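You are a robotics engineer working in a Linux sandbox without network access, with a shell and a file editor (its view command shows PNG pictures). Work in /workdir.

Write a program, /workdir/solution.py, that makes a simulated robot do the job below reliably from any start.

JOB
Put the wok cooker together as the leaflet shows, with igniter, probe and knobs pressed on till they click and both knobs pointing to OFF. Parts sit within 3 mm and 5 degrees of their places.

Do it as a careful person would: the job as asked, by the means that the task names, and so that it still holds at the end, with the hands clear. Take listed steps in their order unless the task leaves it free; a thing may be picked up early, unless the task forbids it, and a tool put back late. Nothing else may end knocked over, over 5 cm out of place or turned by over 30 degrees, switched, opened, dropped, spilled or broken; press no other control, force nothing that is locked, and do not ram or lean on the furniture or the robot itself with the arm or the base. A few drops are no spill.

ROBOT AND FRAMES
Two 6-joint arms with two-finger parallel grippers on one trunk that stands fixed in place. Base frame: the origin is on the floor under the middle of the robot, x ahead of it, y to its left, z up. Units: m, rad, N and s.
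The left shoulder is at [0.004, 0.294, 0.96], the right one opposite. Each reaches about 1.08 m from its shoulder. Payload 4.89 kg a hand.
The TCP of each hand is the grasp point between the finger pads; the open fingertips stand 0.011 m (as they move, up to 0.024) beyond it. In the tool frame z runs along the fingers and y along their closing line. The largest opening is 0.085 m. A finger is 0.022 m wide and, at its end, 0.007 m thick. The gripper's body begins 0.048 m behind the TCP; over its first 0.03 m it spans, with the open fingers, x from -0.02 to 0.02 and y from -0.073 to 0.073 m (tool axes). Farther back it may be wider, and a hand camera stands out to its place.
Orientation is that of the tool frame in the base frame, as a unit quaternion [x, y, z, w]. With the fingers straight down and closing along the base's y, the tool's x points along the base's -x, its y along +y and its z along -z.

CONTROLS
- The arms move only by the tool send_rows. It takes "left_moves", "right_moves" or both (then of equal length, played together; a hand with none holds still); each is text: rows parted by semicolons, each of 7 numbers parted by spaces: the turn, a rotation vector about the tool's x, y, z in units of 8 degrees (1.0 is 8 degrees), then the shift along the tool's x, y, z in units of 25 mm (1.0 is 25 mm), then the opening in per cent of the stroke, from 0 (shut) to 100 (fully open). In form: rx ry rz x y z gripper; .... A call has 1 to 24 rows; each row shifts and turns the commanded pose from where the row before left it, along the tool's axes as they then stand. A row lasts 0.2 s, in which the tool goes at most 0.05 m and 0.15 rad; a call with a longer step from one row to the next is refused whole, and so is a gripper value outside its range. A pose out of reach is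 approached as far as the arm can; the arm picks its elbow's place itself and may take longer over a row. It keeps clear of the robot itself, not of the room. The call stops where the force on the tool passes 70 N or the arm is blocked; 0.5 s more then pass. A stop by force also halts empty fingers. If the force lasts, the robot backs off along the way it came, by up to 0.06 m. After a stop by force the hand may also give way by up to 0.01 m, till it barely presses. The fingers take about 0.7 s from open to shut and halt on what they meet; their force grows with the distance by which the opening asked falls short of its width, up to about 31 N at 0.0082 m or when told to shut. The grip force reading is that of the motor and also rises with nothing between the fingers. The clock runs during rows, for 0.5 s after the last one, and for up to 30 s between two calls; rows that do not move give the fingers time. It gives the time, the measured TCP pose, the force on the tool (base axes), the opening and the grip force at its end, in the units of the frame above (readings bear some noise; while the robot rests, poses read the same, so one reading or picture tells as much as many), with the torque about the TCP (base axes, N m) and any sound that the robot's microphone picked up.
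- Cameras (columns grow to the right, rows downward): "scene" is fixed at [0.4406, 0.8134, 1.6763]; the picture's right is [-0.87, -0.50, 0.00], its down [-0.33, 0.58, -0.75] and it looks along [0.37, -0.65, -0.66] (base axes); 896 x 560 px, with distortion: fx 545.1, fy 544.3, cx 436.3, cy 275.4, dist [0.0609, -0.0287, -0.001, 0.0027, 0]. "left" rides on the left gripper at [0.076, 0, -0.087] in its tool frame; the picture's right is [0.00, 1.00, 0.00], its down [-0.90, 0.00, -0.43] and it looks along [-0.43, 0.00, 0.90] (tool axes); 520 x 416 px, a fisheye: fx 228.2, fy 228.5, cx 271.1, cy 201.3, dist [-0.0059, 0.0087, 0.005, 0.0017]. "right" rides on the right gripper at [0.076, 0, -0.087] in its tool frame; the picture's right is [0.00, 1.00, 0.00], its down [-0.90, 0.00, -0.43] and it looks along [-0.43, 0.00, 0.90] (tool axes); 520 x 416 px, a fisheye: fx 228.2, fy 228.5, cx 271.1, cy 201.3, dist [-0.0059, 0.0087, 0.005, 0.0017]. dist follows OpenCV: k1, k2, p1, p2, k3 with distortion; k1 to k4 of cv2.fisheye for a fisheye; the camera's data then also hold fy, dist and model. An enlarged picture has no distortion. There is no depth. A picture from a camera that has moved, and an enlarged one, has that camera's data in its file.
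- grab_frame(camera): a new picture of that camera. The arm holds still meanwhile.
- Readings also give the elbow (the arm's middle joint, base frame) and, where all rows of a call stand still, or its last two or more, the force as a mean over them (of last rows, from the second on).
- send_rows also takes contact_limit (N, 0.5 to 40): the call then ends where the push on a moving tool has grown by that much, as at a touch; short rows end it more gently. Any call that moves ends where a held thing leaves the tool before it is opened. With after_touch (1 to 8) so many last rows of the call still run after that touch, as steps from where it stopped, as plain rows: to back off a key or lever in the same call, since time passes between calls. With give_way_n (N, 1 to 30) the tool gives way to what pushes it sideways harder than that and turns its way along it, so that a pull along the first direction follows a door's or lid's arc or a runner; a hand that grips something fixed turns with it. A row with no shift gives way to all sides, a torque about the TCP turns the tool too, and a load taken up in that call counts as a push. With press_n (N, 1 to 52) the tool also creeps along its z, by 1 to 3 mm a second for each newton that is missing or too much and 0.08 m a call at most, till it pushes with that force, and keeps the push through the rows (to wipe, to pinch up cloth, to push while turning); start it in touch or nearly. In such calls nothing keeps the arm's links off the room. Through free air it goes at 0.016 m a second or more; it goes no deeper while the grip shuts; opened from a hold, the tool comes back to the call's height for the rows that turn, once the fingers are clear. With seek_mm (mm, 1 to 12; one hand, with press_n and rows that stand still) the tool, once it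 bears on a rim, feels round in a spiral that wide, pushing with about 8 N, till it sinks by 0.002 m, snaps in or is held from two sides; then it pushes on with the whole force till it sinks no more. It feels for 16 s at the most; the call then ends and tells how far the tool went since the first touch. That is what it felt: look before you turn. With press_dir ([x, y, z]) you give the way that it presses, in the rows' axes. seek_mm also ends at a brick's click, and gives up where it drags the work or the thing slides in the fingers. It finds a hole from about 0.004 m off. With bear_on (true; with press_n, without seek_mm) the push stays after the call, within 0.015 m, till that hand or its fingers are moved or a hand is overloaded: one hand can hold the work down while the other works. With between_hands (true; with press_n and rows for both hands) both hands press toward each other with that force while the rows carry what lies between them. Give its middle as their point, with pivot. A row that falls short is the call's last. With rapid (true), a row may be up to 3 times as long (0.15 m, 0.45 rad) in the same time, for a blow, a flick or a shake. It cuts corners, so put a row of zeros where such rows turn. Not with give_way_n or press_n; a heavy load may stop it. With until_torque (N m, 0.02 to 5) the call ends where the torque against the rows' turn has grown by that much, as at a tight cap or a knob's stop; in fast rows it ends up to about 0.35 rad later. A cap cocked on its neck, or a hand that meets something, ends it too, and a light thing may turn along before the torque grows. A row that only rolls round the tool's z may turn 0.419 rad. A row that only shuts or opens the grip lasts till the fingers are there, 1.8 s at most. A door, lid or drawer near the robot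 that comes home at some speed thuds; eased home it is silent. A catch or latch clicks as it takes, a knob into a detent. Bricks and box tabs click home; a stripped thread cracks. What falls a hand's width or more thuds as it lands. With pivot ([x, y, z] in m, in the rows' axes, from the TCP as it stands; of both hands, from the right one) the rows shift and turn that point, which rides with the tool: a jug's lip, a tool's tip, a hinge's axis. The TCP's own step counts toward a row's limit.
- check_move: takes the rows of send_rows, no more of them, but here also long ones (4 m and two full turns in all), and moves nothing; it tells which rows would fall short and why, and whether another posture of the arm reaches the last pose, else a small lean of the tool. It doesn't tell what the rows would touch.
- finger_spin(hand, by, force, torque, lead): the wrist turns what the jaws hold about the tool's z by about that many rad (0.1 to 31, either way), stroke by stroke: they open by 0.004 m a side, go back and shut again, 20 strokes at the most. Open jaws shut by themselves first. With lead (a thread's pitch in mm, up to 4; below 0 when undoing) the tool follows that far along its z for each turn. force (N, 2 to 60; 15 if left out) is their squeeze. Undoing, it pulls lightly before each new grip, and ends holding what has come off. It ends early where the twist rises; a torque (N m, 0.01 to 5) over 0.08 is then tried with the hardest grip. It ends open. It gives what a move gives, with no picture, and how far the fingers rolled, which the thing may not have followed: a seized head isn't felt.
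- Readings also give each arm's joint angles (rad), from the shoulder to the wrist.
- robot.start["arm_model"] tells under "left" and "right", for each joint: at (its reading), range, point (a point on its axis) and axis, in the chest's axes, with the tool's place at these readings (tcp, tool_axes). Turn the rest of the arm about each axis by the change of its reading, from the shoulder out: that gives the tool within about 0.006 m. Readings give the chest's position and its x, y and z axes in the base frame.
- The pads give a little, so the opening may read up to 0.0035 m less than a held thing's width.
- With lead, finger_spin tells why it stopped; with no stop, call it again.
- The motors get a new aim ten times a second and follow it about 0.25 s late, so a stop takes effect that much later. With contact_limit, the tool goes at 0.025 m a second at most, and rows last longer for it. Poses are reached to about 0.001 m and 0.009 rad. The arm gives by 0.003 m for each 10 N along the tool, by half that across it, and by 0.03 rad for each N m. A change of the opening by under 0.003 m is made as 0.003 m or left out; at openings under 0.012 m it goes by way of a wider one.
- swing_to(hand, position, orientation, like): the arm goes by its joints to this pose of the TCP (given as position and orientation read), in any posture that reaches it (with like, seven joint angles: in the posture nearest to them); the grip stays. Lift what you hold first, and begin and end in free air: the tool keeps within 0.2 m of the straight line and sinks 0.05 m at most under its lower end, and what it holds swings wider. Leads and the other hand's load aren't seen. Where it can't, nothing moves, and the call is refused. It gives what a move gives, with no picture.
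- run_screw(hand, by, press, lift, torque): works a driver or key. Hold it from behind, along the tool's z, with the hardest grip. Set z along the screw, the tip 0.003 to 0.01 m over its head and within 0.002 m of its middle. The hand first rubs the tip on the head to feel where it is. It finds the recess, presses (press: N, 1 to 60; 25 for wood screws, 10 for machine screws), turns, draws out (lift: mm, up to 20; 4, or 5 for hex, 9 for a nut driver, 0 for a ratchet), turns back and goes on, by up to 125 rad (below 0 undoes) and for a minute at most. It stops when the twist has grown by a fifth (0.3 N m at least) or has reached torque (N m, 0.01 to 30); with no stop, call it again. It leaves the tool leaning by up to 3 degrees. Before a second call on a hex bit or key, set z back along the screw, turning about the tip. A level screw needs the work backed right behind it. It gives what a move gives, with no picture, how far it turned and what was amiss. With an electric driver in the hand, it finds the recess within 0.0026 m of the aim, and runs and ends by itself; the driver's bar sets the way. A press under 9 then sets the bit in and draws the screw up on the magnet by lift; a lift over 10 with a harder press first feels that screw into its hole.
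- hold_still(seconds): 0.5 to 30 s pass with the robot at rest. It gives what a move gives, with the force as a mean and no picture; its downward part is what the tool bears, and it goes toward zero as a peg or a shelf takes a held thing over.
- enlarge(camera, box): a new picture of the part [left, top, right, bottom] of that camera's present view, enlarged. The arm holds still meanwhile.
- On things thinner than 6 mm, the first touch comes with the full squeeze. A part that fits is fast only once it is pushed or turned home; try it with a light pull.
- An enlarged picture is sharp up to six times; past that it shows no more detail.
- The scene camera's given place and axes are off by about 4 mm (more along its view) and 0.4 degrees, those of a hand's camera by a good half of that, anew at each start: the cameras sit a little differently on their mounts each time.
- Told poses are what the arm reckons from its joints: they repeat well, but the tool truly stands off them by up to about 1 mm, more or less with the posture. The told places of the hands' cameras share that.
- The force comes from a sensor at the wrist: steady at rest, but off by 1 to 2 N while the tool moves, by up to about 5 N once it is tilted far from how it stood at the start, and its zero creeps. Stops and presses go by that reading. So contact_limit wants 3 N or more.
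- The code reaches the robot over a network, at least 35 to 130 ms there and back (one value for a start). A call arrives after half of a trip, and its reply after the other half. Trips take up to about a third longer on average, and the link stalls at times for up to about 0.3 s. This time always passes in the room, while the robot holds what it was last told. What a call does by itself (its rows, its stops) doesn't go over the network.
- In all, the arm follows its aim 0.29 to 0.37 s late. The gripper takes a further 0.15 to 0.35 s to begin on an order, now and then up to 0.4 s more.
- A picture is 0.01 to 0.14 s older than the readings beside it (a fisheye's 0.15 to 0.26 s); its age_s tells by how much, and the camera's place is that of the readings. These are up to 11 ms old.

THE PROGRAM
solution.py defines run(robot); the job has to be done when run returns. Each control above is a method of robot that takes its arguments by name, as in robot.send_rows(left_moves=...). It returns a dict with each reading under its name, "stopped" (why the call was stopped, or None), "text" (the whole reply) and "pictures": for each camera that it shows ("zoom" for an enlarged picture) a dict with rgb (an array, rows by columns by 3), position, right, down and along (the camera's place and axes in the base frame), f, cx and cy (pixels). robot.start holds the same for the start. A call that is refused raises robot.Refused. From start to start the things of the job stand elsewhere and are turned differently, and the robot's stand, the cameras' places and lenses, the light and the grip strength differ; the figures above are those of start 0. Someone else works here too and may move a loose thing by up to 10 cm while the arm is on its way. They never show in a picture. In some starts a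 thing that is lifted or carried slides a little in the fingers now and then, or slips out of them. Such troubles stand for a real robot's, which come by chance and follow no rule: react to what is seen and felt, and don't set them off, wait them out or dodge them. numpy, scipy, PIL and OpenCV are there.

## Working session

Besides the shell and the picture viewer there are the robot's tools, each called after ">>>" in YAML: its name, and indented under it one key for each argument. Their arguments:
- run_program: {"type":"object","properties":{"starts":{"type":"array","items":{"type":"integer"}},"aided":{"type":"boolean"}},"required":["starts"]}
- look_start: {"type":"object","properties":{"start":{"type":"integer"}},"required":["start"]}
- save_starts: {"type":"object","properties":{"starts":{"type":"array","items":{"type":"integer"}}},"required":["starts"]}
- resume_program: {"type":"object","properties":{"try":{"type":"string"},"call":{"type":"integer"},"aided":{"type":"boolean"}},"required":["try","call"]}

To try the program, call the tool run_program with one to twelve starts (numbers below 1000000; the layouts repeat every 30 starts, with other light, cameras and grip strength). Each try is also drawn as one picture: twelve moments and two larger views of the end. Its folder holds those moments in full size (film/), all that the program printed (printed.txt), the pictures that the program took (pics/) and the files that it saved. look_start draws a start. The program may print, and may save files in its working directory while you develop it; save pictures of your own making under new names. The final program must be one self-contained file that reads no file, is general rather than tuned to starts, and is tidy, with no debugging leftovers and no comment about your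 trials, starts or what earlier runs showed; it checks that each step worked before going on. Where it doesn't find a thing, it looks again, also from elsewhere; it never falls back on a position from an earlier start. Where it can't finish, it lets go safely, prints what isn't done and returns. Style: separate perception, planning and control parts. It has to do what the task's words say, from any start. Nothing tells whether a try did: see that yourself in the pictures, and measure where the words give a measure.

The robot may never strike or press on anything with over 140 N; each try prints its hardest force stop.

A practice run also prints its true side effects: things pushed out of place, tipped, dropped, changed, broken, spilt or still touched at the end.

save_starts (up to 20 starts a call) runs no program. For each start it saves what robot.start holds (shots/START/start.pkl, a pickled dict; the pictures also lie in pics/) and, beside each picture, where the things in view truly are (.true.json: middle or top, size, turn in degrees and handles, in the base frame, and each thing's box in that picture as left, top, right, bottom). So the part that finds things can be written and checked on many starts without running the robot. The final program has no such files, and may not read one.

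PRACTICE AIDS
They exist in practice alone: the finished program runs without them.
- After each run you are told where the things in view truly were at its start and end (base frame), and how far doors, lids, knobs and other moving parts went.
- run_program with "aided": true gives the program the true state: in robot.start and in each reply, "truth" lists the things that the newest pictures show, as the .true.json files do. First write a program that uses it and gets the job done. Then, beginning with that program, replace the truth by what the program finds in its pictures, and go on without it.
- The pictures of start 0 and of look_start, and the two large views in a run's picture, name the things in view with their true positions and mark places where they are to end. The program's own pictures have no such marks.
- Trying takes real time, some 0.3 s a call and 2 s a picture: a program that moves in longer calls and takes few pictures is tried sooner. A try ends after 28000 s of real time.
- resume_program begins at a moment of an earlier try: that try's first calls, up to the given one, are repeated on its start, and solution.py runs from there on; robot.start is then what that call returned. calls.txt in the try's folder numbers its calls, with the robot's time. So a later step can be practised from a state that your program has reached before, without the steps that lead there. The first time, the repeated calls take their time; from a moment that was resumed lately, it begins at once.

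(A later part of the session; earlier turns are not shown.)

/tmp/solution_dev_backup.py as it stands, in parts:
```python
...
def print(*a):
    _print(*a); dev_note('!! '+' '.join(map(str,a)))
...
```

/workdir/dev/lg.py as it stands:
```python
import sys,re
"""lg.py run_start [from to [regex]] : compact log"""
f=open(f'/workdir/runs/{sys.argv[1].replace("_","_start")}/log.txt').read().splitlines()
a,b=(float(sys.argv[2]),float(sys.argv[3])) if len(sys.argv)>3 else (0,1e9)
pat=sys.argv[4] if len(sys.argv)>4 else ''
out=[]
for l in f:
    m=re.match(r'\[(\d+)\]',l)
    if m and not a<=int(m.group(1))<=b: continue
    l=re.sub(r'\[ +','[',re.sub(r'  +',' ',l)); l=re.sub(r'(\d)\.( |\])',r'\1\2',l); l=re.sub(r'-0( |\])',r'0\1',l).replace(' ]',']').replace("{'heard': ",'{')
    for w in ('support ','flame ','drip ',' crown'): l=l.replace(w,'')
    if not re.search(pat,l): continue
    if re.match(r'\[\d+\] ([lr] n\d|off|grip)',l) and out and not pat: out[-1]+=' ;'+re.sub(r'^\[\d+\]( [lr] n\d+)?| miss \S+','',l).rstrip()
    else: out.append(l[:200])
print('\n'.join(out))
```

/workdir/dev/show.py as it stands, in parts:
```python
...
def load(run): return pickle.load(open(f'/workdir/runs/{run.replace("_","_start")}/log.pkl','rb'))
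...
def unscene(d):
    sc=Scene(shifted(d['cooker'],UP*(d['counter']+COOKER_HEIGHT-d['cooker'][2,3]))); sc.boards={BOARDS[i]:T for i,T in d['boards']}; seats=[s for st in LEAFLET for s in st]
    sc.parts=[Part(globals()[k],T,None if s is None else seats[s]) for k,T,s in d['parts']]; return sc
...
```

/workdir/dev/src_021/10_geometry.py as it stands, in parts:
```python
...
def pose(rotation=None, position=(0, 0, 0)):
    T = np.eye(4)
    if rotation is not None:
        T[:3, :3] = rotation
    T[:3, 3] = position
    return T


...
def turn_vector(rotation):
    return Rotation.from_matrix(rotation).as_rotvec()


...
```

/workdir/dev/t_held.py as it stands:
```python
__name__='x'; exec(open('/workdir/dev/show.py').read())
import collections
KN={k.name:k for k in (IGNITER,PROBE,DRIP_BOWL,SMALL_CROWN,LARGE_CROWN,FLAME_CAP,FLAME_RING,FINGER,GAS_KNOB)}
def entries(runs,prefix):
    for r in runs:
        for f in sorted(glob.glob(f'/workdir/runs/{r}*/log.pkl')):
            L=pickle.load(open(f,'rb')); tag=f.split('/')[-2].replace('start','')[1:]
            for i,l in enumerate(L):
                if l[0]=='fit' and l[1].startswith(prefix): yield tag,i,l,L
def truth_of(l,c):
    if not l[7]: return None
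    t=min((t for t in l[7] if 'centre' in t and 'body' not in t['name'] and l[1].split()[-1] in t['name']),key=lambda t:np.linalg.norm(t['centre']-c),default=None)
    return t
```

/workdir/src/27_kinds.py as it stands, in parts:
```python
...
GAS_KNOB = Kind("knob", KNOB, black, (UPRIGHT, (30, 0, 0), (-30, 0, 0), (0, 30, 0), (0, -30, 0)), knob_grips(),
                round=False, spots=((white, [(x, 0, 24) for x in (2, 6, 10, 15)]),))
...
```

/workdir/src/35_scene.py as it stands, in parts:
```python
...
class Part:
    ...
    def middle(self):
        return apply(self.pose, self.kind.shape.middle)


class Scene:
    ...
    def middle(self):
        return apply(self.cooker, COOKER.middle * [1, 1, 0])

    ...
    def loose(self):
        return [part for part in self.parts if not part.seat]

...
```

>>> run_program:
  starts: [2173,2074,3001,3032,3064,3096,3128,3160,3193,3225,3257,3289]
  aided: true

```text
start 2173: the program ran to its end; ended at 1076 s after 583 calls; force stops 0; side effects: none; picture: runs/022_start2173/film.png
truly, at the start (base frame, m): wok cooker body middle [0.715, 0.085, 0.945], turned -90.0 degrees; drip bowl middle [0.679, 0.495, 0.92], turned -89.0 degrees; large grey crown middle [0.729, 0.308, 0.922], turned 128.0 degrees; small brass crown middle [0.529, 0.471, 0.919], turned 51.0 degrees; black flame ring middle [0.641, -0.137, 0.918], turned -90.0 degrees; black flame cap middle [0.527, -0.223, 0.92], turned 115.0 degrees; wok support finger middle [0.689, -0.383, 0.944], turned -91.0 degrees; wok support finger middle [0.609, -0.465, 0.909], turned 18.0 degrees; wok support finger middle [0.616, -0.249, 0.944], turned 168.0 degrees; wok support finger middle [0.776, -0.275, 0.912], turned 102.0 degrees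; white igniter middle [0.578, 0.243, 0.919], turned 143.0 degrees; copper flame probe middle [0.608, 0.249, 0.919], turned 95.0 degrees; black gas knob middle [0.513, -0.297, 0.924], turned 111.0 degrees; black gas knob middle [0.616, -0.339, 0.924], turned 110.0 degrees; small drying board middle [0.605, -0.235, 0.906], turned -90.0 degrees; large drying board middle [0.659, 0.411, 0.906], turned -89.0 degrees
truly, at the end (base frame, m): wok cooker body middle [0.715, 0.085, 0.945], turned -90.0 degrees; drip bowl middle [0.731, 0.085, 0.97], turned -119.0 degrees; large grey crown middle [0.731, 0.086, 0.984], turned 73.0 degrees; small brass crown middle [0.731, 0.085, 0.99], turned 48.0 degrees; black flame ring middle [0.73, 0.086, 0.994], turned -89.0 degrees; black flame cap middle [0.731, 0.085, 1.002], turned 146.0 degrees; wok support finger middle [0.798, 0.151, 0.994], turned 45.0 degrees; wok support finger middle [0.664, 0.018, 0.994], turned -135.0 degrees; wok support finger middle [0.798, 0.018, 0.994], turned -45.0 degrees; wok support finger middle [0.665, 0.152, 0.994], turned 136.0 degrees; white igniter middle [0.731, 0.113, 0.993], turned 86.0 degrees; copper flame probe middle [0.731, 0.056, 0.993], turned -178.0 degrees; black gas knob middle [0.555, -0.247, 0.925], turned 85.0 degrees; black gas knob middle [0.616, -0.339, 0.924], turned 110.0 degrees; large drying board middle [0.659, 0.411, 0.906], turned -89.0 degrees; small drying board middle [0.605, -0.235, 0.906], turned -90.0 degrees
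truly, parts that move: left pan cupboard door turns from 0 (shut) to 94 (open) degrees: 0 at the start, 0 to 0 on the way, 0 at the end; top drawer unit drawer slides from 0 (shut) to 475 (open) mm: 0 at the start, 0 to 0 on the way, 0 at the end
Trouble: the left arm stopped on its way: stopped in row 19 (left hand): the held thing left the tool; the commanded pose is now the measured one.
Trouble: the left arm stopped on its way: stopped in row 12 (left hand): the held thing left the tool; the commanded pose is now the measured one.
Trouble: the left arm stopped on its way: stopped in row 10 (left hand): the held thing left the tool; the commanded pose is now the measured one.
Trouble: no way was found to bring a part to its place.
Trouble: no way was found to bring a part to its place.
Trouble: no way was found to bring a part to its place.
Trouble: no way was found to bring a part to its place.
Trouble: no way was found to bring a part to its place.
Trouble: no way was found to bring a part to its place.
Trouble: no way was found to bring a part to its place.
Trouble: no way was found to bring a part to its place.
Trouble: no way was found to bring a part to its place.
Trouble: no way was found to bring a part to its place.
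Trouble: no way was found to bring a part to its place.
Trouble: no way was found to bring a part to its place.
Trouble: no way was found to bring a part to its place.
Trouble: no way was found to bring a part to its place.
Trouble: no way was found to bring a part to its place.
Trouble: no way was found to bring a part to its place.
Not done: knob, knob.
clock 1076 real 1368 cpu 156

start 2074: the program ran to its end; ended at 654 s after 346 calls; force stops 0; side effects: none; picture: runs/022_start2074/film.png
truly, at the start (base frame, m): wok cooker body middle [0.765, 0.035, 0.945], turned -90.0 degrees; drip bowl middle [0.608, 0.457, 0.92], turned -80.0 degrees; large grey crown middle [0.793, 0.341, 0.922], turned -172.0 degrees; small brass crown middle [0.756, 0.206, 0.923], turned 168.0 degrees; black flame ring middle [0.733, -0.199, 0.918], turned -84.0 degrees; black flame cap middle [0.654, -0.304, 0.92], turned -1.0 degrees; wok support finger middle [0.733, -0.395, 0.944], turned 42.0 degrees; wok support finger middle [0.762, -0.317, 0.944], turned 178.0 degrees; wok support finger middle [0.619, -0.433, 0.944], turned 129.0 degrees; wok support finger middle [0.557, -0.377, 0.944], turned 90.0 degrees; white igniter middle [0.64, 0.17, 0.907], turned -94.0 degrees; copper flame probe middle [0.613, 0.315, 0.919], turned -100.0 degrees; black gas knob middle [0.551, -0.151, 0.924], turned -98.0 degrees; black gas knob middle [0.578, -0.212, 0.924], turned -90.0 degrees; small drying board middle [0.655, -0.285, 0.906], turned -90.0 degrees
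truly, at the end (base frame, m): wok cooker body middle [0.765, 0.035, 0.945], turned -90.0 degrees; drip bowl middle [0.782, 0.034, 0.97], turned -110.0 degrees; large grey crown middle [0.781, 0.035, 0.984], turned 147.0 degrees; small brass crown middle [0.781, 0.035, 0.99], turned 176.0 degrees; black flame ring middle [0.78, 0.035, 0.994], turned -29.0 degrees; black flame cap middle [0.78, 0.035, 1.002], turned 32.0 degrees; wok support finger middle [0.715, 0.101, 0.994], turned 135.0 degrees; wok support finger middle [0.847, -0.031, 0.994], turned -45.0 degrees; wok support finger middle [0.847, 0.101, 0.994], turned 45.0 degrees; wok support finger middle [0.715, -0.032, 0.994], turned -135.0 degrees; white igniter middle [0.781, 0.063, 0.993], turned 177.0 degrees; copper flame probe middle [0.781, 0.006, 0.993], turned -178.0 degrees; black gas knob middle [0.629, 0.075, 0.974], turned -90.0 degrees; black gas knob middle [0.629, -0.005, 0.974], turned -90.0 degrees; large drying board middle [0.67, 0.362, 0.906], turned -90.0 degrees; small drying board middle [0.655, -0.285, 0.906], turned -90.0 degrees
truly, parts that move: left pan cupboard door turns from 0 (shut) to 94 (open) degrees: 0 at the start, 0 to 0 on the way, 0 at the end; top drawer unit drawer slides from 0 (shut) to 475 (open) mm: 0 at the start, 0 to 0 on the way, 0 at the end; right pan cupboard door turns from 0 (shut) to 94 (open) degrees: 0 at the start, 0 to 0 on the way, 0 at the end
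Trouble: the flame probe did not click.
The cooker is assembled.
clock 654 real 897 cpu 50

start 3001: the program ran to its end; ended at 545 s after 277 calls; force stops 0; side effects: none; picture: runs/022_start3001/film.png
truly, at the start (base frame, m): wok cooker body middle [0.715, 0.135, 0.945], turned -90.0 degrees; drip bowl middle [0.669, 0.544, 0.92], turned -155.0 degrees; large grey crown middle [0.671, 0.342, 0.922], turned 102.0 degrees; small brass crown middle [0.504, 0.289, 0.918], turned -161.0 degrees; black flame ring middle [0.644, -0.092, 0.918], turned -87.0 degrees; black flame cap middle [0.501, -0.028, 0.92], turned -49.0 degrees; wok support finger middle [0.678, -0.205, 0.944], turned 23.0 degrees; wok support finger middle [0.645, -0.293, 0.944], turned -87.0 degrees; wok support finger middle [0.566, -0.306, 0.944], turned -62.0 degrees; wok support finger middle [0.724, -0.312, 0.944], turned 110.0 degrees; white igniter middle [0.508, 0.544, 0.919], turned 98.0 degrees; copper flame probe middle [0.542, 0.386, 0.919], turned -133.0 degrees; black gas knob middle [0.505, -0.335, 0.92], turned 12.0 degrees; black gas knob middle [0.533, -0.122, 0.924], turned -87.0 degrees; small drying board middle [0.613, -0.192, 0.906], turned -87.0 degrees
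truly, at the end (base frame, m): wok cooker body middle [0.715, 0.135, 0.945], turned -90.0 degrees; drip bowl middle [0.731, 0.135, 0.97], turned 163.0 degrees; large grey crown middle [0.731, 0.135, 0.984], turned 44.0 degrees; small brass crown middle [0.73, 0.135, 0.99], turned 146.0 degrees; black flame ring middle [0.73, 0.135, 0.994], turned -89.0 degrees; black flame cap middle [0.73, 0.135, 1.002], turned -53.0 degrees; wok support finger middle [0.797, 0.069, 0.994], turned -45.0 degrees; wok support finger middle [0.664, 0.201, 0.994], turned 135.0 degrees; wok support finger middle [0.797, 0.201, 0.994], turned 45.0 degrees; wok support finger middle [0.665, 0.068, 0.994], turned -135.0 degrees; white igniter middle [0.731, 0.163, 0.993], turned 61.0 degrees; copper flame probe middle [0.731, 0.106, 0.993], turned 179.0 degrees; black gas knob middle [0.579, 0.175, 0.974], turned -90.0 degrees; black gas knob middle [0.579, 0.095, 0.974], turned -90.0 degrees; large drying board middle [0.63, 0.464, 0.906], turned -88.0 degrees
truly, parts that move: left pan cupboard door turns from 0 (shut) to 94 (open) degrees: 0 at the start, 0 to 0 on the way, 0 at the end; right pan cupboard door turns from 0 (shut) to 94 (open) degrees: 0 at the start, 0 to 0 on the way, 0 at the end; top drawer unit drawer slides from 0 (shut) to 475 (open) mm: 0 at the start, 0 to 0 on the way, 0 at the end
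The cooker is assembled.
clock 544 real 768 cpu 40

start 3032: the program ran to its end; ended at 632 s after 321 calls; force stops 0; side effects: none; picture: runs/022_start3032/film.png
truly, at the start (base frame, m): wok cooker body middle [0.715, 0.035, 0.945], turned -90.0 degrees; drip bowl middle [0.717, 0.468, 0.92], turned 45.0 degrees; large grey crown middle [0.662, 0.259, 0.922], turned -94.0 degrees; small brass crown middle [0.563, 0.226, 0.923], turned -88.0 degrees; black flame ring middle [0.703, -0.216, 0.918], turned 35.0 degrees; black flame cap middle [0.533, -0.282, 0.92], turned -90.0 degrees; wok support finger middle [0.708, -0.45, 0.944], turned 180.0 degrees; wok support finger middle [0.613, -0.385, 0.944], turned -74.0 degrees; wok support finger middle [0.562, -0.409, 0.944], turned -89.0 degrees; wok support finger middle [0.524, -0.388, 0.944], turned -90.0 degrees; white igniter middle [0.487, 0.195, 0.907], turned -18.0 degrees; copper flame probe middle [0.515, 0.274, 0.919], turned -167.0 degrees; black gas knob middle [0.511, -0.136, 0.924], turned -106.0 degrees; black gas knob middle [0.528, -0.212, 0.924], turned -90.0 degrees; small drying board middle [0.605, -0.285, 0.906], turned -90.0 degrees
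truly, at the end (base frame, m): wok cooker body middle [0.715, 0.035, 0.945], turned -90.0 degrees; drip bowl middle [0.731, 0.035, 0.97], turned 7.0 degrees; large grey crown middle [0.731, 0.035, 0.984], turned -23.0 degrees; small brass crown middle [0.731, 0.035, 0.99], turned -134.0 degrees; black flame ring middle [0.731, 0.035, 0.994], turned 68.0 degrees; black flame cap middle [0.731, 0.035, 1.002], turned -167.0 degrees; wok support finger middle [0.797, -0.031, 0.994], turned -45.0 degrees; wok support finger middle [0.664, 0.101, 0.994], turned 135.0 degrees; wok support finger middle [0.664, -0.031, 0.994], turned -135.0 degrees; wok support finger middle [0.797, 0.102, 0.994], turned 45.0 degrees; white igniter middle [0.731, 0.064, 0.993], turned 17.0 degrees; copper flame probe middle [0.731, 0.007, 0.993], turned -71.0 degrees; black gas knob middle [0.579, 0.075, 0.974], turned -90.0 degrees; black gas knob middle [0.579, -0.005, 0.974], turned -90.0 degrees; large drying board middle [0.633, 0.364, 0.906], turned -88.0 degrees; small drying board middle [0.605, -0.285, 0.906], turned -90.0 degrees
truly, parts that move: left pan cupboard door turns from 0 (shut) to 94 (open) degrees: 0 at the start, 0 to 0 on the way, 0 at the end; top drawer unit drawer slides from 0 (shut) to 475 (open) mm: 0 at the start, 0 to 0 on the way, 0 at the end; right pan cupboard door turns from 0 (shut) to 94 (open) degrees: 0 at the start, 0 to 0 on the way, 0 at the end
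Trouble: the brass crown is not as it was seen.
Trouble: the support finger did not go into its place.
The cooker is assembled.
clock 632 real 896 cpu 45

start 3064: the program ran to its end; ended at 601 s after 309 calls; force stops 0; side effects: none; picture: runs/022_start3064/film.png
truly, at the start (base frame, m): wok cooker body middle [0.765, 0.035, 0.945], turned -90.0 degrees; drip bowl middle [0.608, 0.457, 0.92], turned -80.0 degrees; large grey crown middle [0.793, 0.341, 0.922], turned -172.0 degrees; small brass crown middle [0.756, 0.206, 0.923], turned 168.0 degrees; black flame ring middle [0.733, -0.199, 0.918], turned -84.0 degrees; black flame cap middle [0.654, -0.304, 0.92], turned -1.0 degrees; wok support finger middle [0.733, -0.395, 0.944], turned 43.0 degrees; wok support finger middle [0.762, -0.317, 0.944], turned 178.0 degrees; wok support finger middle [0.619, -0.433, 0.944], turned 129.0 degrees; wok support finger middle [0.557, -0.377, 0.944], turned 90.0 degrees; white igniter middle [0.64, 0.17, 0.907], turned -94.0 degrees; copper flame probe middle [0.613, 0.315, 0.919], turned -100.0 degrees; black gas knob middle [0.551, -0.151, 0.924], turned -98.0 degrees; black gas knob middle [0.578, -0.212, 0.924], turned -90.0 degrees; small drying board middle [0.655, -0.285, 0.906], turned -90.0 degrees; large drying board middle [0.67, 0.362, 0.906], turned -90.0 degrees
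truly, at the end (base frame, m): wok cooker body middle [0.765, 0.035, 0.945], turned -90.0 degrees; drip bowl middle [0.781, 0.034, 0.97], turned -122.0 degrees; large grey crown middle [0.781, 0.035, 0.984], turned 146.0 degrees; small brass crown middle [0.781, 0.035, 0.99], turned -178.0 degrees; black flame ring middle [0.781, 0.035, 0.994], turned -27.0 degrees; black flame cap middle [0.781, 0.035, 1.002], turned 75.0 degrees; wok support finger middle [0.715, 0.101, 0.994], turned 135.0 degrees; wok support finger middle [0.847, -0.032, 0.994], turned -45.0 degrees; wok support finger middle [0.847, 0.102, 0.994], turned 45.0 degrees; wok support finger middle [0.715, -0.031, 0.994], turned -135.0 degrees; white igniter middle [0.781, 0.064, 0.993], turned 174.0 degrees; copper flame probe middle [0.781, 0.006, 0.993], turned -162.0 degrees; black gas knob middle [0.629, 0.075, 0.974], turned -91.0 degrees; black gas knob middle [0.629, -0.005, 0.974], turned -90.0 degrees; large drying board middle [0.67, 0.362, 0.906], turned -90.0 degrees; small drying board middle [0.655, -0.285, 0.906], turned -90.0 degrees
truly, parts that move: left pan cupboard door turns from 0 (shut) to 94 (open) degrees: 0 at the start, 0 to 0 on the way, 0 at the end; top drawer unit drawer slides from 0 (shut) to 475 (open) mm: 0 at the start, 0 to 0 on the way, 0 at the end; right pan cupboard door turns from 0 (shut) to 94 (open) degrees: 0 at the start, 0 to 0 on the way, 0 at the end
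The cooker is assembled.
clock 601 real 859 cpu 48

start 3096: the program ran to its end; ended at 693 s after 354 calls; force stops 0; side effects: none; picture: runs/022_start3096/film.png
truly, at the start (base frame, m): wok cooker body middle [0.815, 0.185, 0.945], turned -90.0 degrees; drip bowl middle [0.756, 0.598, 0.92], turned -88.0 degrees; large grey crown middle [0.804, 0.43, 0.922], turned 108.0 degrees; small brass crown middle [0.657, 0.44, 0.923], turned -54.0 degrees; black flame ring middle [0.708, -0.045, 0.918], turned -93.0 degrees; black flame cap middle [0.588, -0.061, 0.913], turned -62.0 degrees; wok support finger middle [0.86, -0.311, 0.91], turned -110.0 degrees; wok support finger middle [0.73, -0.255, 0.944], turned 79.0 degrees; wok support finger middle [0.678, -0.238, 0.944], turned -90.0 degrees; wok support finger middle [0.632, -0.209, 0.944], turned 80.0 degrees; white igniter middle [0.614, 0.345, 0.907], turned -177.0 degrees; copper flame probe middle [0.606, 0.367, 0.907], turned -35.0 degrees; black gas knob middle [0.794, -0.206, 0.924], turned -65.0 degrees; black gas knob middle [0.711, -0.158, 0.924], turned 165.0 degrees; small drying board middle [0.705, -0.135, 0.906], turned -90.0 degrees
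truly, at the end (base frame, m): wok cooker body middle [0.815, 0.185, 0.945], turned -90.0 degrees; drip bowl middle [0.83, 0.184, 0.97], turned -117.0 degrees; large grey crown middle [0.831, 0.184, 0.984], turned 53.0 degrees; small brass crown middle [0.83, 0.185, 0.99], turned -116.0 degrees; black flame ring middle [0.831, 0.184, 0.994], turned -103.0 degrees; black flame cap middle [0.83, 0.185, 1.002], turned 4.0 degrees; wok support finger middle [0.764, 0.251, 0.994], turned 135.0 degrees; wok support finger middle [0.765, 0.118, 0.994], turned -135.0 degrees; wok support finger middle [0.897, 0.119, 0.994], turned -45.0 degrees; wok support finger middle [0.898, 0.251, 0.994], turned 45.0 degrees; white igniter middle [0.831, 0.213, 0.993], turned 156.0 degrees; copper flame probe middle [0.831, 0.156, 0.993], turned -114.0 degrees; black gas knob middle [0.679, 0.145, 0.974], turned -90.0 degrees; black gas knob middle [0.679, 0.225, 0.974], turned -91.0 degrees
truly, parts that move: left pan cupboard door turns from 0 (shut) to 94 (open) degrees: 0 at the start, 0 to 0 on the way, 0 at the end; right pan cupboard door turns from 0 (shut) to 94 (open) degrees: 0 at the start, 0 to 0 on the way, 0 at the end; top drawer unit drawer slides from 0 (shut) to 475 (open) mm: 0 at the start, 0 to 0 on the way, 0 at the end
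Trouble: the drip bowl is not as it was seen.
The cooker is assembled.
clock 693 real 924 cpu 52

start 3128: the program ran to its end; ended at 639 s after 341 calls; force stops 0; side effects: none; picture: runs/022_start3128/film.png
truly, at the start (base frame, m): wok cooker body middle [0.897, 0.234, 0.945], turned -91.0 degrees; drip bowl middle [0.926, 0.629, 0.92], turned 98.0 degrees; large grey crown middle [0.894, 0.455, 0.922], turned -93.0 degrees; small brass crown middle [0.741, 0.443, 0.923], turned -124.0 degrees; black flame ring middle [0.842, 0.008, 0.918], turned -90.0 degrees; black flame cap middle [0.734, -0.087, 0.92], turned -90.0 degrees; wok support finger middle [0.858, -0.193, 0.944], turned -6.0 degrees; wok support finger middle [0.835, -0.114, 0.944], turned -105.0 degrees; wok support finger middle [0.779, -0.193, 0.944], turned -90.0 degrees; wok support finger middle [0.725, -0.193, 0.944], turned -90.0 degrees; white igniter middle [0.775, 0.545, 0.919], turned -69.0 degrees; copper flame probe middle [0.764, 0.577, 0.919], turned 143.0 degrees; black gas knob middle [0.729, 0.053, 0.924], turned -90.0 degrees; black gas knob middle [0.729, -0.017, 0.924], turned -90.0 degrees
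truly, at the end (base frame, m): wok cooker body middle [0.897, 0.234, 0.945], turned -91.0 degrees; drip bowl middle [0.914, 0.233, 0.97], turned 65.0 degrees; large grey crown middle [0.913, 0.233, 0.984], turned -52.0 degrees; small brass crown middle [0.914, 0.234, 0.99], turned 168.0 degrees; black flame ring middle [0.913, 0.233, 0.994], turned -60.0 degrees; black flame cap middle [0.914, 0.234, 1.002], turned -102.0 degrees; wok support finger middle [0.845, 0.167, 0.994], turned -136.0 degrees; wok support finger middle [0.848, 0.301, 0.994], turned 134.0 degrees; wok support finger middle [0.981, 0.299, 0.994], turned 44.0 degrees; wok support finger middle [0.979, 0.167, 0.994], turned -45.0 degrees; white igniter middle [0.913, 0.262, 0.993], turned 171.0 degrees; copper flame probe middle [0.913, 0.205, 0.993], turned -127.0 degrees; black gas knob middle [0.762, 0.275, 0.974], turned -91.0 degrees; black gas knob middle [0.761, 0.195, 0.974], turned -91.0 degrees
truly, parts that move: top drawer unit drawer slides from 0 (shut) to 475 (open) mm: 0 at the start, 0 to 0 on the way, 0 at the end; right pan cupboard door turns from 0 (shut) to 94 (open) degrees: 0 at the start, 0 to 0 on the way, 0 at the end
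Trouble: the left arm stopped on its way: it met something.
Trouble: the support finger is not as it was seen.
Trouble: the left arm stopped on its way: stopped in row 4 (left hand): the held thing left the tool; the commanded pose is now the measured one.
The cooker is assembled.
clock 639 real 896 cpu 49

start 3160: the program ran to its end; ended at 647 s after 324 calls; force stops 0; side effects: none; picture: runs/022_start3160/film.png
truly, at the start (base frame, m): wok cooker body middle [0.865, 0.085, 0.945], turned -90.0 degrees; drip bowl middle [0.878, 0.537, 0.92], turned 42.0 degrees; large grey crown middle [0.827, 0.318, 0.922], turned 141.0 degrees; small brass crown middle [0.657, 0.295, 0.923], turned -153.0 degrees; black flame ring middle [0.843, -0.148, 0.918], turned 81.0 degrees; black flame cap middle [0.683, -0.232, 0.92], turned -90.0 degrees; wok support finger middle [0.691, -0.437, 0.909], turned -22.0 degrees; wok support finger middle [0.887, -0.449, 0.922], turned 118.0 degrees; wok support finger middle [0.695, -0.079, 0.944], turned 13.0 degrees; wok support finger middle [0.661, -0.312, 0.944], turned -104.0 degrees; white igniter middle [0.654, 0.376, 0.919], turned 33.0 degrees; copper flame probe middle [0.707, 0.371, 0.919], turned -160.0 degrees; black gas knob middle [0.856, -0.285, 0.924], turned 80.0 degrees; black gas knob middle [0.678, -0.162, 0.924], turned -90.0 degrees
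truly, at the end (base frame, m): wok cooker body middle [0.865, 0.085, 0.945], turned -90.0 degrees; drip bowl middle [0.881, 0.085, 0.97], turned 38.0 degrees; large grey crown middle [0.881, 0.084, 0.984], turned -178.0 degrees; small brass crown middle [0.882, 0.085, 0.99], turned 151.0 degrees; black flame ring middle [0.882, 0.085, 0.994], turned 63.0 degrees; black flame cap middle [0.882, 0.085, 1.002], turned -77.0 degrees; wok support finger middle [0.814, 0.151, 0.994], turned 135.0 degrees; wok support finger middle [0.814, 0.019, 0.994], turned -135.0 degrees; wok support finger middle [0.948, 0.018, 0.994], turned -45.0 degrees; wok support finger middle [0.948, 0.152, 0.994], turned 45.0 degrees; white igniter middle [0.881, 0.113, 0.993], turned 79.0 degrees; copper flame probe middle [0.881, 0.057, 0.993], turned -162.0 degrees; black gas knob middle [0.729, 0.125, 0.974], turned -90.0 degrees; black gas knob middle [0.729, 0.045, 0.974], turned -90.0 degrees
truly, parts that move: left pan cupboard door turns from 0 (shut) to 94 (open) degrees: 0 at the start, 0 to 0 on the way, 0 at the end; top drawer unit drawer slides from 0 (shut) to 475 (open) mm: 0 at the start, 0 to 0 on the way, 0 at the end; right pan cupboard door turns from 0 (shut) to 94 (open) degrees: 0 at the start, 0 to 0 on the way, 0 at the end
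Trouble: the support finger is not as it was seen.
Trouble: the right arm stopped on its way: stopped in row 16 (right hand): the held thing left the tool; the commanded pose is now the measured one.
The cooker is assembled.
clock 647 real 946 cpu 51

start 3193: the program ran to its end; ended at 683 s after 352 calls; force stops 0; side effects: none; picture: runs/022_start3193/film.png
truly, at the start (base frame, m): wok cooker body middle [0.715, 0.085, 0.945], turned -90.0 degrees; drip bowl middle [0.679, 0.495, 0.92], turned -89.0 degrees; large grey crown middle [0.729, 0.308, 0.922], turned 128.0 degrees; small brass crown middle [0.529, 0.471, 0.919], turned 51.0 degrees; black flame ring middle [0.641, -0.137, 0.918], turned -90.0 degrees; black flame cap middle [0.527, -0.223, 0.92], turned 115.0 degrees; wok support finger middle [0.689, -0.383, 0.944], turned -91.0 degrees; wok support finger middle [0.609, -0.465, 0.909], turned 18.0 degrees; wok support finger middle [0.616, -0.249, 0.944], turned 168.0 degrees; wok support finger middle [0.776, -0.275, 0.912], turned 102.0 degrees; white igniter middle [0.578, 0.243, 0.919], turned 143.0 degrees; copper flame probe middle [0.608, 0.249, 0.919], turned 95.0 degrees; black gas knob middle [0.513, -0.297, 0.924], turned 111.0 degrees; black gas knob middle [0.616, -0.339, 0.924], turned 110.0 degrees; small drying board middle [0.605, -0.235, 0.906], turned -90.0 degrees; large drying board middle [0.659, 0.411, 0.906], turned -89.0 degrees
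truly, at the end (base frame, m): wok cooker body middle [0.715, 0.085, 0.945], turned -90.0 degrees; drip bowl middle [0.732, 0.085, 0.97], turned -121.0 degrees; large grey crown middle [0.732, 0.085, 0.984], turned 92.0 degrees; small brass crown middle [0.732, 0.085, 0.99], turned -14.0 degrees; black flame ring middle [0.732, 0.085, 0.994], turned -88.0 degrees; black flame cap middle [0.732, 0.085, 1.002], turned 136.0 degrees; wok support finger middle [0.798, 0.019, 0.994], turned -45.0 degrees; wok support finger middle [0.664, 0.151, 0.994], turned 135.0 degrees; wok support finger middle [0.797, 0.151, 0.994], turned 45.0 degrees; wok support finger middle [0.664, 0.019, 0.994], turned -135.0 degrees; white igniter middle [0.731, 0.113, 0.993], turned 153.0 degrees; copper flame probe middle [0.731, 0.056, 0.993], turned -154.0 degrees; black gas knob middle [0.579, 0.125, 0.974], turned -91.0 degrees; black gas knob middle [0.579, 0.045, 0.974], turned -90.0 degrees; large drying board middle [0.659, 0.411, 0.906], turned -89.0 degrees; small drying board middle [0.605, -0.235, 0.906], turned -90.0 degrees
truly, parts that move: right pan cupboard door turns from 0 (shut) to 94 (open) degrees: 0 at the start, 0 to 0 on the way, 0 at the end; left pan cupboard door turns from 0 (shut) to 94 (open) degrees: 0 at the start, 0 to 0 on the way, 0 at the end; top drawer unit drawer slides from 0 (shut) to 475 (open) mm: 0 at the start, 0 to 0 on the way, 0 at the end
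The cooker is assembled.
clock 683 real 935 cpu 50

start 3225: the program ran to its end; ended at 614 s after 310 calls; force stops 0; side effects: none; picture: runs/022_start3225/film.png
truly, at the start (base frame, m): wok cooker body middle [0.765, 0.235, 0.945], turned -90.0 degrees; drip bowl middle [0.738, 0.656, 0.92], turned -71.0 degrees; large grey crown middle [0.718, 0.457, 0.922], turned -90.0 degrees; small brass crown middle [0.557, 0.405, 0.923], turned -142.0 degrees; black flame ring middle [0.706, -0.002, 0.918], turned -93.0 degrees; black flame cap middle [0.593, -0.09, 0.92], turned -93.0 degrees; wok support finger middle [0.745, -0.144, 0.944], turned -48.0 degrees; wok support finger middle [0.665, -0.217, 0.944], turned -94.0 degrees; wok support finger middle [0.631, -0.199, 0.944], turned -93.0 degrees; wok support finger middle [0.577, -0.195, 0.944], turned -93.0 degrees; white igniter middle [0.569, 0.672, 0.919], turned -164.0 degrees; copper flame probe middle [0.634, 0.427, 0.919], turned 141.0 degrees; black gas knob middle [0.559, 0.056, 0.92], turned 25.0 degrees; black gas knob middle [0.592, -0.02, 0.924], turned -93.0 degrees; large drying board middle [0.67, 0.562, 0.906], turned -90.0 degrees
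truly, at the end (base frame, m): wok cooker body middle [0.765, 0.235, 0.945], turned -90.0 degrees; drip bowl middle [0.781, 0.235, 0.97], turned -106.0 degrees; large grey crown middle [0.781, 0.235, 0.984], turned -147.0 degrees; small brass crown middle [0.781, 0.235, 0.99], turned 157.0 degrees; black flame ring middle [0.782, 0.234, 0.994], turned -111.0 degrees; black flame cap middle [0.781, 0.234, 1.002], turned -13.0 degrees; wok support finger middle [0.715, 0.168, 0.994], turned -135.0 degrees; wok support finger middle [0.715, 0.302, 0.994], turned 135.0 degrees; wok support finger middle [0.847, 0.168, 0.994], turned -45.0 degrees; wok support finger middle [0.848, 0.301, 0.994], turned 45.0 degrees; white igniter middle [0.781, 0.263, 0.993], turned -156.0 degrees; copper flame probe middle [0.781, 0.206, 0.993], turned -128.0 degrees; black gas knob middle [0.629, 0.195, 0.974], turned -90.0 degrees; black gas knob middle [0.629, 0.275, 0.974], turned -90.0 degrees; large drying board middle [0.67, 0.562, 0.906], turned -90.0 degrees
truly, parts that move: left pan cupboard door turns from 0 (shut) to 94 (open) degrees: 0 at the start, 0 to 0 on the way, 0 at the end; top drawer unit drawer slides from 0 (shut) to 475 (open) mm: 0 at the start, 0 to 0 on the way, 0 at the end; right pan cupboard door turns from 0 (shut) to 94 (open) degrees: 0 at the start, 0 to 0 on the way, 0 at the end
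Trouble: the grey crown is not as it was seen.
Trouble: the support finger did not go into its place.
The cooker is assembled.
clock 613 real 894 cpu 47

start 3257: the program ran to its end; ended at 540 s after 282 calls; force stops 0; side effects: none; picture: runs/022_start3257/film.png
truly, at the start (base frame, m): wok cooker body middle [0.715, 0.185, 0.945], turned -90.0 degrees; drip bowl middle [0.677, 0.583, 0.92], turned -79.0 degrees; large grey crown middle [0.668, 0.407, 0.922], turned -90.0 degrees; small brass crown middle [0.576, 0.347, 0.923], turned 74.0 degrees; black flame ring middle [0.678, -0.09, 0.918], turned 18.0 degrees; black flame cap middle [0.554, -0.145, 0.92], turned 34.0 degrees; wok support finger middle [0.67, -0.302, 0.944], turned 22.0 degrees; wok support finger middle [0.671, 0.022, 0.944], turned -11.0 degrees; wok support finger middle [0.578, -0.238, 0.944], turned -90.0 degrees; wok support finger middle [0.525, -0.27, 0.944], turned -77.0 degrees; white igniter middle [0.48, 0.446, 0.907], turned 26.0 degrees; copper flame probe middle [0.542, 0.405, 0.919], turned -38.0 degrees; black gas knob middle [0.489, -0.145, 0.92], turned -5.0 degrees; black gas knob middle [0.528, -0.062, 0.924], turned -90.0 degrees; large drying board middle [0.62, 0.512, 0.906], turned -90.0 degrees; small drying board middle [0.605, -0.135, 0.906], turned -90.0 degrees
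truly, at the end (base frame, m): wok cooker body middle [0.715, 0.185, 0.945], turned -90.0 degrees; drip bowl middle [0.731, 0.185, 0.97], turned -113.0 degrees; large grey crown middle [0.731, 0.186, 0.984], turned -156.0 degrees; small brass crown middle [0.73, 0.185, 0.99], turned -47.0 degrees; black flame ring middle [0.73, 0.186, 0.994], turned 15.0 degrees; black flame cap middle [0.731, 0.185, 1.002], turned 33.0 degrees; wok support finger middle [0.665, 0.252, 0.994], turned 135.0 degrees; wok support finger middle [0.665, 0.119, 0.994], turned -135.0 degrees; wok support finger middle [0.798, 0.119, 0.994], turned -45.0 degrees; wok support finger middle [0.797, 0.252, 0.994], turned 45.0 degrees; white igniter middle [0.731, 0.213, 0.993], turned -90.0 degrees; copper flame probe middle [0.731, 0.156, 0.993], turned -103.0 degrees; black gas knob middle [0.579, 0.145, 0.974], turned -91.0 degrees; black gas knob middle [0.579, 0.225, 0.974], turned -90.0 degrees; large drying board middle [0.62, 0.512, 0.906], turned -90.0 degrees
truly, parts that move: left pan cupboard door turns from 0 (shut) to 94 (open) degrees: 0 at the start, 0 to 0 on the way, 0 at the end; top drawer unit drawer slides from 0 (shut) to 475 (open) mm: 0 at the start, 0 to 0 on the way, 0 at the end; right pan cupboard door turns from 0 (shut) to 94 (open) degrees: 0 at the start, 0 to 0 on the way, 0 at the end
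The cooker is assembled.
clock 540 real 753 cpu 46

start 3289: the program ran to its end; ended at 616 s after 313 calls; force stops 0; side effects: none; picture: runs/022_start3289/film.png
truly, at the start (base frame, m): wok cooker body middle [0.915, 0.085, 0.945], turned -90.0 degrees; drip bowl middle [0.924, 0.522, 0.92], turned 180.0 degrees; large grey crown middle [0.883, 0.319, 0.922], turned -171.0 degrees; small brass crown middle [0.705, 0.296, 0.923], turned 97.0 degrees; black flame ring middle [0.883, -0.142, 0.918], turned -179.0 degrees; black flame cap middle [0.721, -0.239, 0.92], turned -91.0 degrees; wok support finger middle [0.895, -0.418, 0.944], turned 104.0 degrees; wok support finger middle [0.818, -0.346, 0.944], turned -91.0 degrees; wok support finger middle [0.707, -0.181, 0.944], turned 170.0 degrees; wok support finger middle [0.707, -0.315, 0.944], turned -122.0 degrees; white igniter middle [0.784, 0.244, 0.919], turned 138.0 degrees; copper flame probe middle [0.734, 0.498, 0.919], turned 151.0 degrees; black gas knob middle [0.794, -0.245, 0.924], turned -156.0 degrees; black gas knob middle [0.702, -0.401, 0.924], turned -92.0 degrees; small drying board middle [0.792, -0.243, 0.906], turned -91.0 degrees
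truly, at the end (base frame, m): wok cooker body middle [0.915, 0.085, 0.945], turned -90.0 degrees; drip bowl middle [0.931, 0.084, 0.97], turned -178.0 degrees; large grey crown middle [0.931, 0.085, 0.984], turned 148.0 degrees; small brass crown middle [0.931, 0.085, 0.99], turned 44.0 degrees; black flame ring middle [0.931, 0.084, 0.994], turned -149.0 degrees; black flame cap middle [0.931, 0.084, 1.002], turned -45.0 degrees; wok support finger middle [0.864, 0.019, 0.994], turned -135.0 degrees; wok support finger middle [0.865, 0.151, 0.994], turned 135.0 degrees; wok support finger middle [0.998, 0.151, 0.994], turned 45.0 degrees; wok support finger middle [0.997, 0.018, 0.994], turned -44.0 degrees; white igniter middle [0.931, 0.113, 0.993], turned 135.0 degrees; copper flame probe middle [0.931, 0.056, 0.993], turned -157.0 degrees; black gas knob middle [0.779, 0.125, 0.974], turned -90.0 degrees; black gas knob middle [0.779, 0.045, 0.974], turned -91.0 degrees
truly, parts that move: left pan cupboard door turns from 0 (shut) to 94 (open) degrees: 0 at the start, 0 to 0 on the way, 0 at the end; top drawer unit drawer slides from 0 (shut) to 475 (open) mm: 0 at the start, 0 to 0 on the way, 0 at the end
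The cooker is assembled.
clock 616 real 854 cpu 47
```

```bash
cd /workdir; python3 dev/lg.py 022_2173 0 900 | cut -c1-300 | grep -v -E "cooker check|follow" | awk '/!!|==|inspect|comb/ || NR>75' | head -90
```

```text
[36] #13 inspect: ring 1.14 [0.641 -0.137 0.917] t0
[62] #23 inspect: igniter 1.61 [0.577 0.243 0.919] t90
[70] #27 inspect: probe 1.22 [0.608 0.249 0.918] t90
[70] == probe >> left cost 3.6 tilt 0/0 gap 7 grip 7
[91] !! Trouble: the left arm stopped on its way: stopped in row 19 (left hand): the held thing left the tool; the commanded pose is now the measured one.
[106] #42 comb: probe 1.32 [0.519 -0.164 0.917] t90
[114] #46 inspect: probe 1.30 [0.519 -0.165 0.918] t90
[114] == probe right cost 0.9 tilt 55/35 gap 7 grip 17
[146] == igniter >> left cost 3.6 tilt 15/15 gap 7 grip 5
[180] #81 inspect: igniter 1.40 [0.616 0.312 0.919] t90
[180] == igniter left cost 0.9 tilt 55/35 gap 7 grip 17
[224] == bowl left cost 0.4 tilt 0/0 gap 7 grip 1
[267] #135 inspect: 1.45 [0.529 0.471 0.918] t33
[267] == grey left cost 0.0 tilt 0/0 gap 7 grip 0
[289] == brass left cost 0.1 tilt 21/12 gap 7 grip 2
[306] !! Trouble: the left arm stopped on its way: stopped in row 12 (left hand): the held thing left the tool; the commanded pose is now the measured one.
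[315] #162 comb: 1.45 [0.688 0.235 0.922] t0
[315] == brass left cost 0.1 tilt 0/0 gap 7 grip 0
[350] == ring left cost 0.2 tilt 0/0 gap 7 grip 1
[373] == cap right cost 0.8 tilt 12/12 gap 7 grip 25
[422] #220 inspect: finger 1.09 [0.776 -0.275 0.911] t93
[431] #224 inspect: finger 1.13 [0.61 -0.466 0.907] t95
[431] == finger right cost 0.3 tilt 12/12 gap 7 grip 14
[459] == finger right cost 0.8 tilt 25/25 gap 7 grip 16
[488] == finger right cost 2.0 tilt 53/43 gap 7 grip 47
[520] == finger >> right cost 4.7 tilt 23/24 gap 7 grip 59
[552] #283 inspect: finger 1.42 [0.58 -0.152 0.92] t95
[552] == finger right cost 1.6 tilt 53/43 gap 7 grip 47
[572] #292 held finger: c0.84 s0.76 n82 mv[-0.3 0.6 -2.7] tn[-0.5 0.3 0.2] | [0.5 -0.3 0.5] t2
[572] #293 assembly: c0.32 s0.60 n188 mv[0.5 0.7 0.7] tn[0 0 0] | [0.6 -0.7 0.9] t0 ; 9 F[0 2 2] w29.5 touch ; off [0 0.5 1.5] ; off [0 0.5 1.5] ; off [0 0.5 1.5]
[590] #301 check finger: c0.60 s0.56 n415 mv[0.6 -0.7 0.2] tn[-0.4 -0.7 -0.4] | [0.1 0 1.7] t0
[590] #302 check finger: c0.58 s0.60 n413 mv[1.7 -1 -0.5] tn[0 -0.4 0] | [-0.7 0.4 2.3] t0
[590] #303 check finger: c0.60 s0.58 n494 mv[-0.8 -0.5 1] tn[-0.4 -0.2 -0.1] | [0.4 0.1 0.8] t0
[590] #304 check finger: c0.62 s0.61 n492 mv[0.3 0.8 -0.1] tn[0 0 0.3] | [0.6 -0.1 1.9] t0
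[595] == knob left cost 0.2 tilt 0/0 gap 7 grip 0
[607] #310 pick knob: c0.46 s0.45 n301 mv[0.4 0.9 -0.3] tn[-0.3 0.2 -1.6] | [-0.6 0 1] t0 ; grip 13.7 reads 13.9 ; F[0 0 -1] w0.0 stopped in row 10 (left hand): the held thing left the tool; the commanded pose is now the measured one
[619] !! Trouble: the left arm stopped on its way: stopped in row 10 (left hand): the held thing left the tool; the commanded pose is now the measured one.
[630] #322 comb: knob 0.80 [0.555 -0.247 0.924] t9
[647] #327 inspect: 
[662] #332 comb: knob 0.79 [0.617 -0.339 0.923] t0
[678] #336 inspect: knob 0.00 [0.616 -0.339 0.922] t1
[688] #340 inspect: knob 0.00 [0.616 -0.339 0.923] t1
[698] #344 inspect: knob 0.00 [0.616 -0.339 0.923] t1
[698] !! Trouble: no way was found to bring a part to its place.
[712] #350 inspect: knob 0.00 [0.616 -0.339 0.922] t0
[722] #354 inspect: knob 0.00 [0.616 -0.339 0.923] t1
[722] !! Trouble: no way was found to bring a part to its place.
[737] #360 inspect: knob 0.00 [0.616 -0.339 0.923] t0
[747] #364 inspect: knob 0.00 [0.616 -0.339 0.922] t1
[747] !! Trouble: no way was found to bring a part to its place.
[762] #370 inspect: knob 0.00 [0.616 -0.339 0.923] t0
[772] #374 inspect: knob 0.00 [0.616 -0.339 0.922] t1
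[772] !! Trouble: no way was found to bring a part to its place.
[787] #380 inspect: knob 0.00 [0.616 -0.339 0.922] t0
[797] #384 inspect: knob 0.00 [0.616 -0.339 0.922] t1
[797] !! Trouble: no way was found to bring a part to its place.
[812] #390 inspect: knob 0.00 [0.616 -0.339 0.923] t0
[822] #394 inspect: knob 0.00 [0.616 -0.339 0.922] t1
[822] !! Trouble: no way was found to bring a part to its place.
[837] #400 inspect: knob 0.00 [0.616 -0.339 0.923] t0
[847] #404 inspect: knob 0.00 [0.616 -0.339 0.923] t1
[847] !! Trouble: no way was found to bring a part to its place.
[862] #410 inspect: knob 0.00 [0.616 -0.339 0.922] t0
[873] #414 inspect: knob 0.00 [0.616 -0.339 0.922] t0
[873] !! Trouble: no way was found to bring a part to its place.
[887] #420 inspect: knob 0.00 [0.616 -0.339 0.923] t0
[897] #424 inspect: knob 0.00 [0.616 -0.339 0.922] t1
[897] !! Trouble: no way was found to bring a part to its place.
```

```bash
cd /workdir; python3 dev/show.py 022_2173 322 327 336 s400 c3; cat > /tmp/a.py <<'E'
exec(open('/workdir/dev/t_held.py').read())
L=load('022_2173')
for i in (310,):
    print([(t['name'],t['centre'],t['tilt']) for t in L[i][7] if 'knob' in t['name']])
for i,l in enumerate(L):
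    if i>315 and i<360 and l[0]=='fit': print(i,[(t['name'],t['centre'],t['tilt']) for t in l[7] if 'knob' in t['name']])
for i in (9,322,327,332,336):
    l=L[i]
    if l[0]=='found': print(i,[(p.kind.name,p.middle.round(3),np.degrees(turn_vector(p.pose[:3,:3])).round()) for p in unscene(l[3]).loose() if p.kind is GAS_KNOB])
E
python3 /tmp/a.py; python3 dev/lg.py 022_2173 0 60 | cut -c1-500
```

```text
[('black gas knob', [0.513, -0.297, 0.924], 0), ('black gas knob', [0.616, -0.339, 0.924], 0)]
318 [('black gas knob', [0.555, -0.247, 0.925], 127), ('black gas knob', [0.616, -0.339, 0.924], 0)]
346 [('black gas knob', [0.555, -0.247, 0.925], 127), ('black gas knob', [0.616, -0.339, 0.924], 0)]
356 [('black gas knob', [0.555, -0.247, 0.925], 127), ('black gas knob', [0.616, -0.339, 0.924], 0)]
9 [('knob', array([ 0.513, -0.298,  0.923]), array([   0.,   -0., -158.])), ('knob', array([ 0.617, -0.339,  0.923]), array([  -0.,   -0., -158.]))]
322 [('knob', array([ 0.617, -0.339,  0.923]), array([  -0.,   -0., -158.])), ('knob', array([ 0.555, -0.247,  0.924]), array([ -4.,  11., 156.]))]
327 [('knob', array([ 0.617, -0.339,  0.923]), array([  -0.,   -0., -158.]))]
332 [('knob', array([ 0.617, -0.339,  0.923]), array([  -0.,   -0., -158.])), ('knob', array([ 0.617, -0.339,  0.923]), array([  -0.,   -0., -158.]))]
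336 [('knob', array([ 0.617, -0.339,  0.923]), array([  -0.,   -0., -158.])), ('knob', array([ 0.616, -0.339,  0.922]), array([   1.,   -0., -159.]))]
[8] #3 cooker: c0.57 s0.59 n1231 | [1.1 0 1.6] t0
[23] #9 right: finger 1.44 [0.776 -0.274 0.91] t92 | knob 1.42 [0.513 -0.298 0.923] t0 | finger 1.44 [0.611 -0.466 0.908] t96 | cap 1.43 [0.527 -0.223 0.919] t0 | finger 1.39 [0.617 -0.249 0.943] t0 |
[36] #13 inspect: ring 1.14 [0.641 -0.137 0.917] t0
[51] #19 left: igniter 1.74 [0.577 0.242 0.92] t90 | probe 1.48 [0.608 0.248 0.918] t90 | 1.20 [0.528 0.47 0.918] t34 | bowl 1.13 [0.678 0.494 0.918] t0 | 1.08 [0.729 0.308 0.921] t0
```

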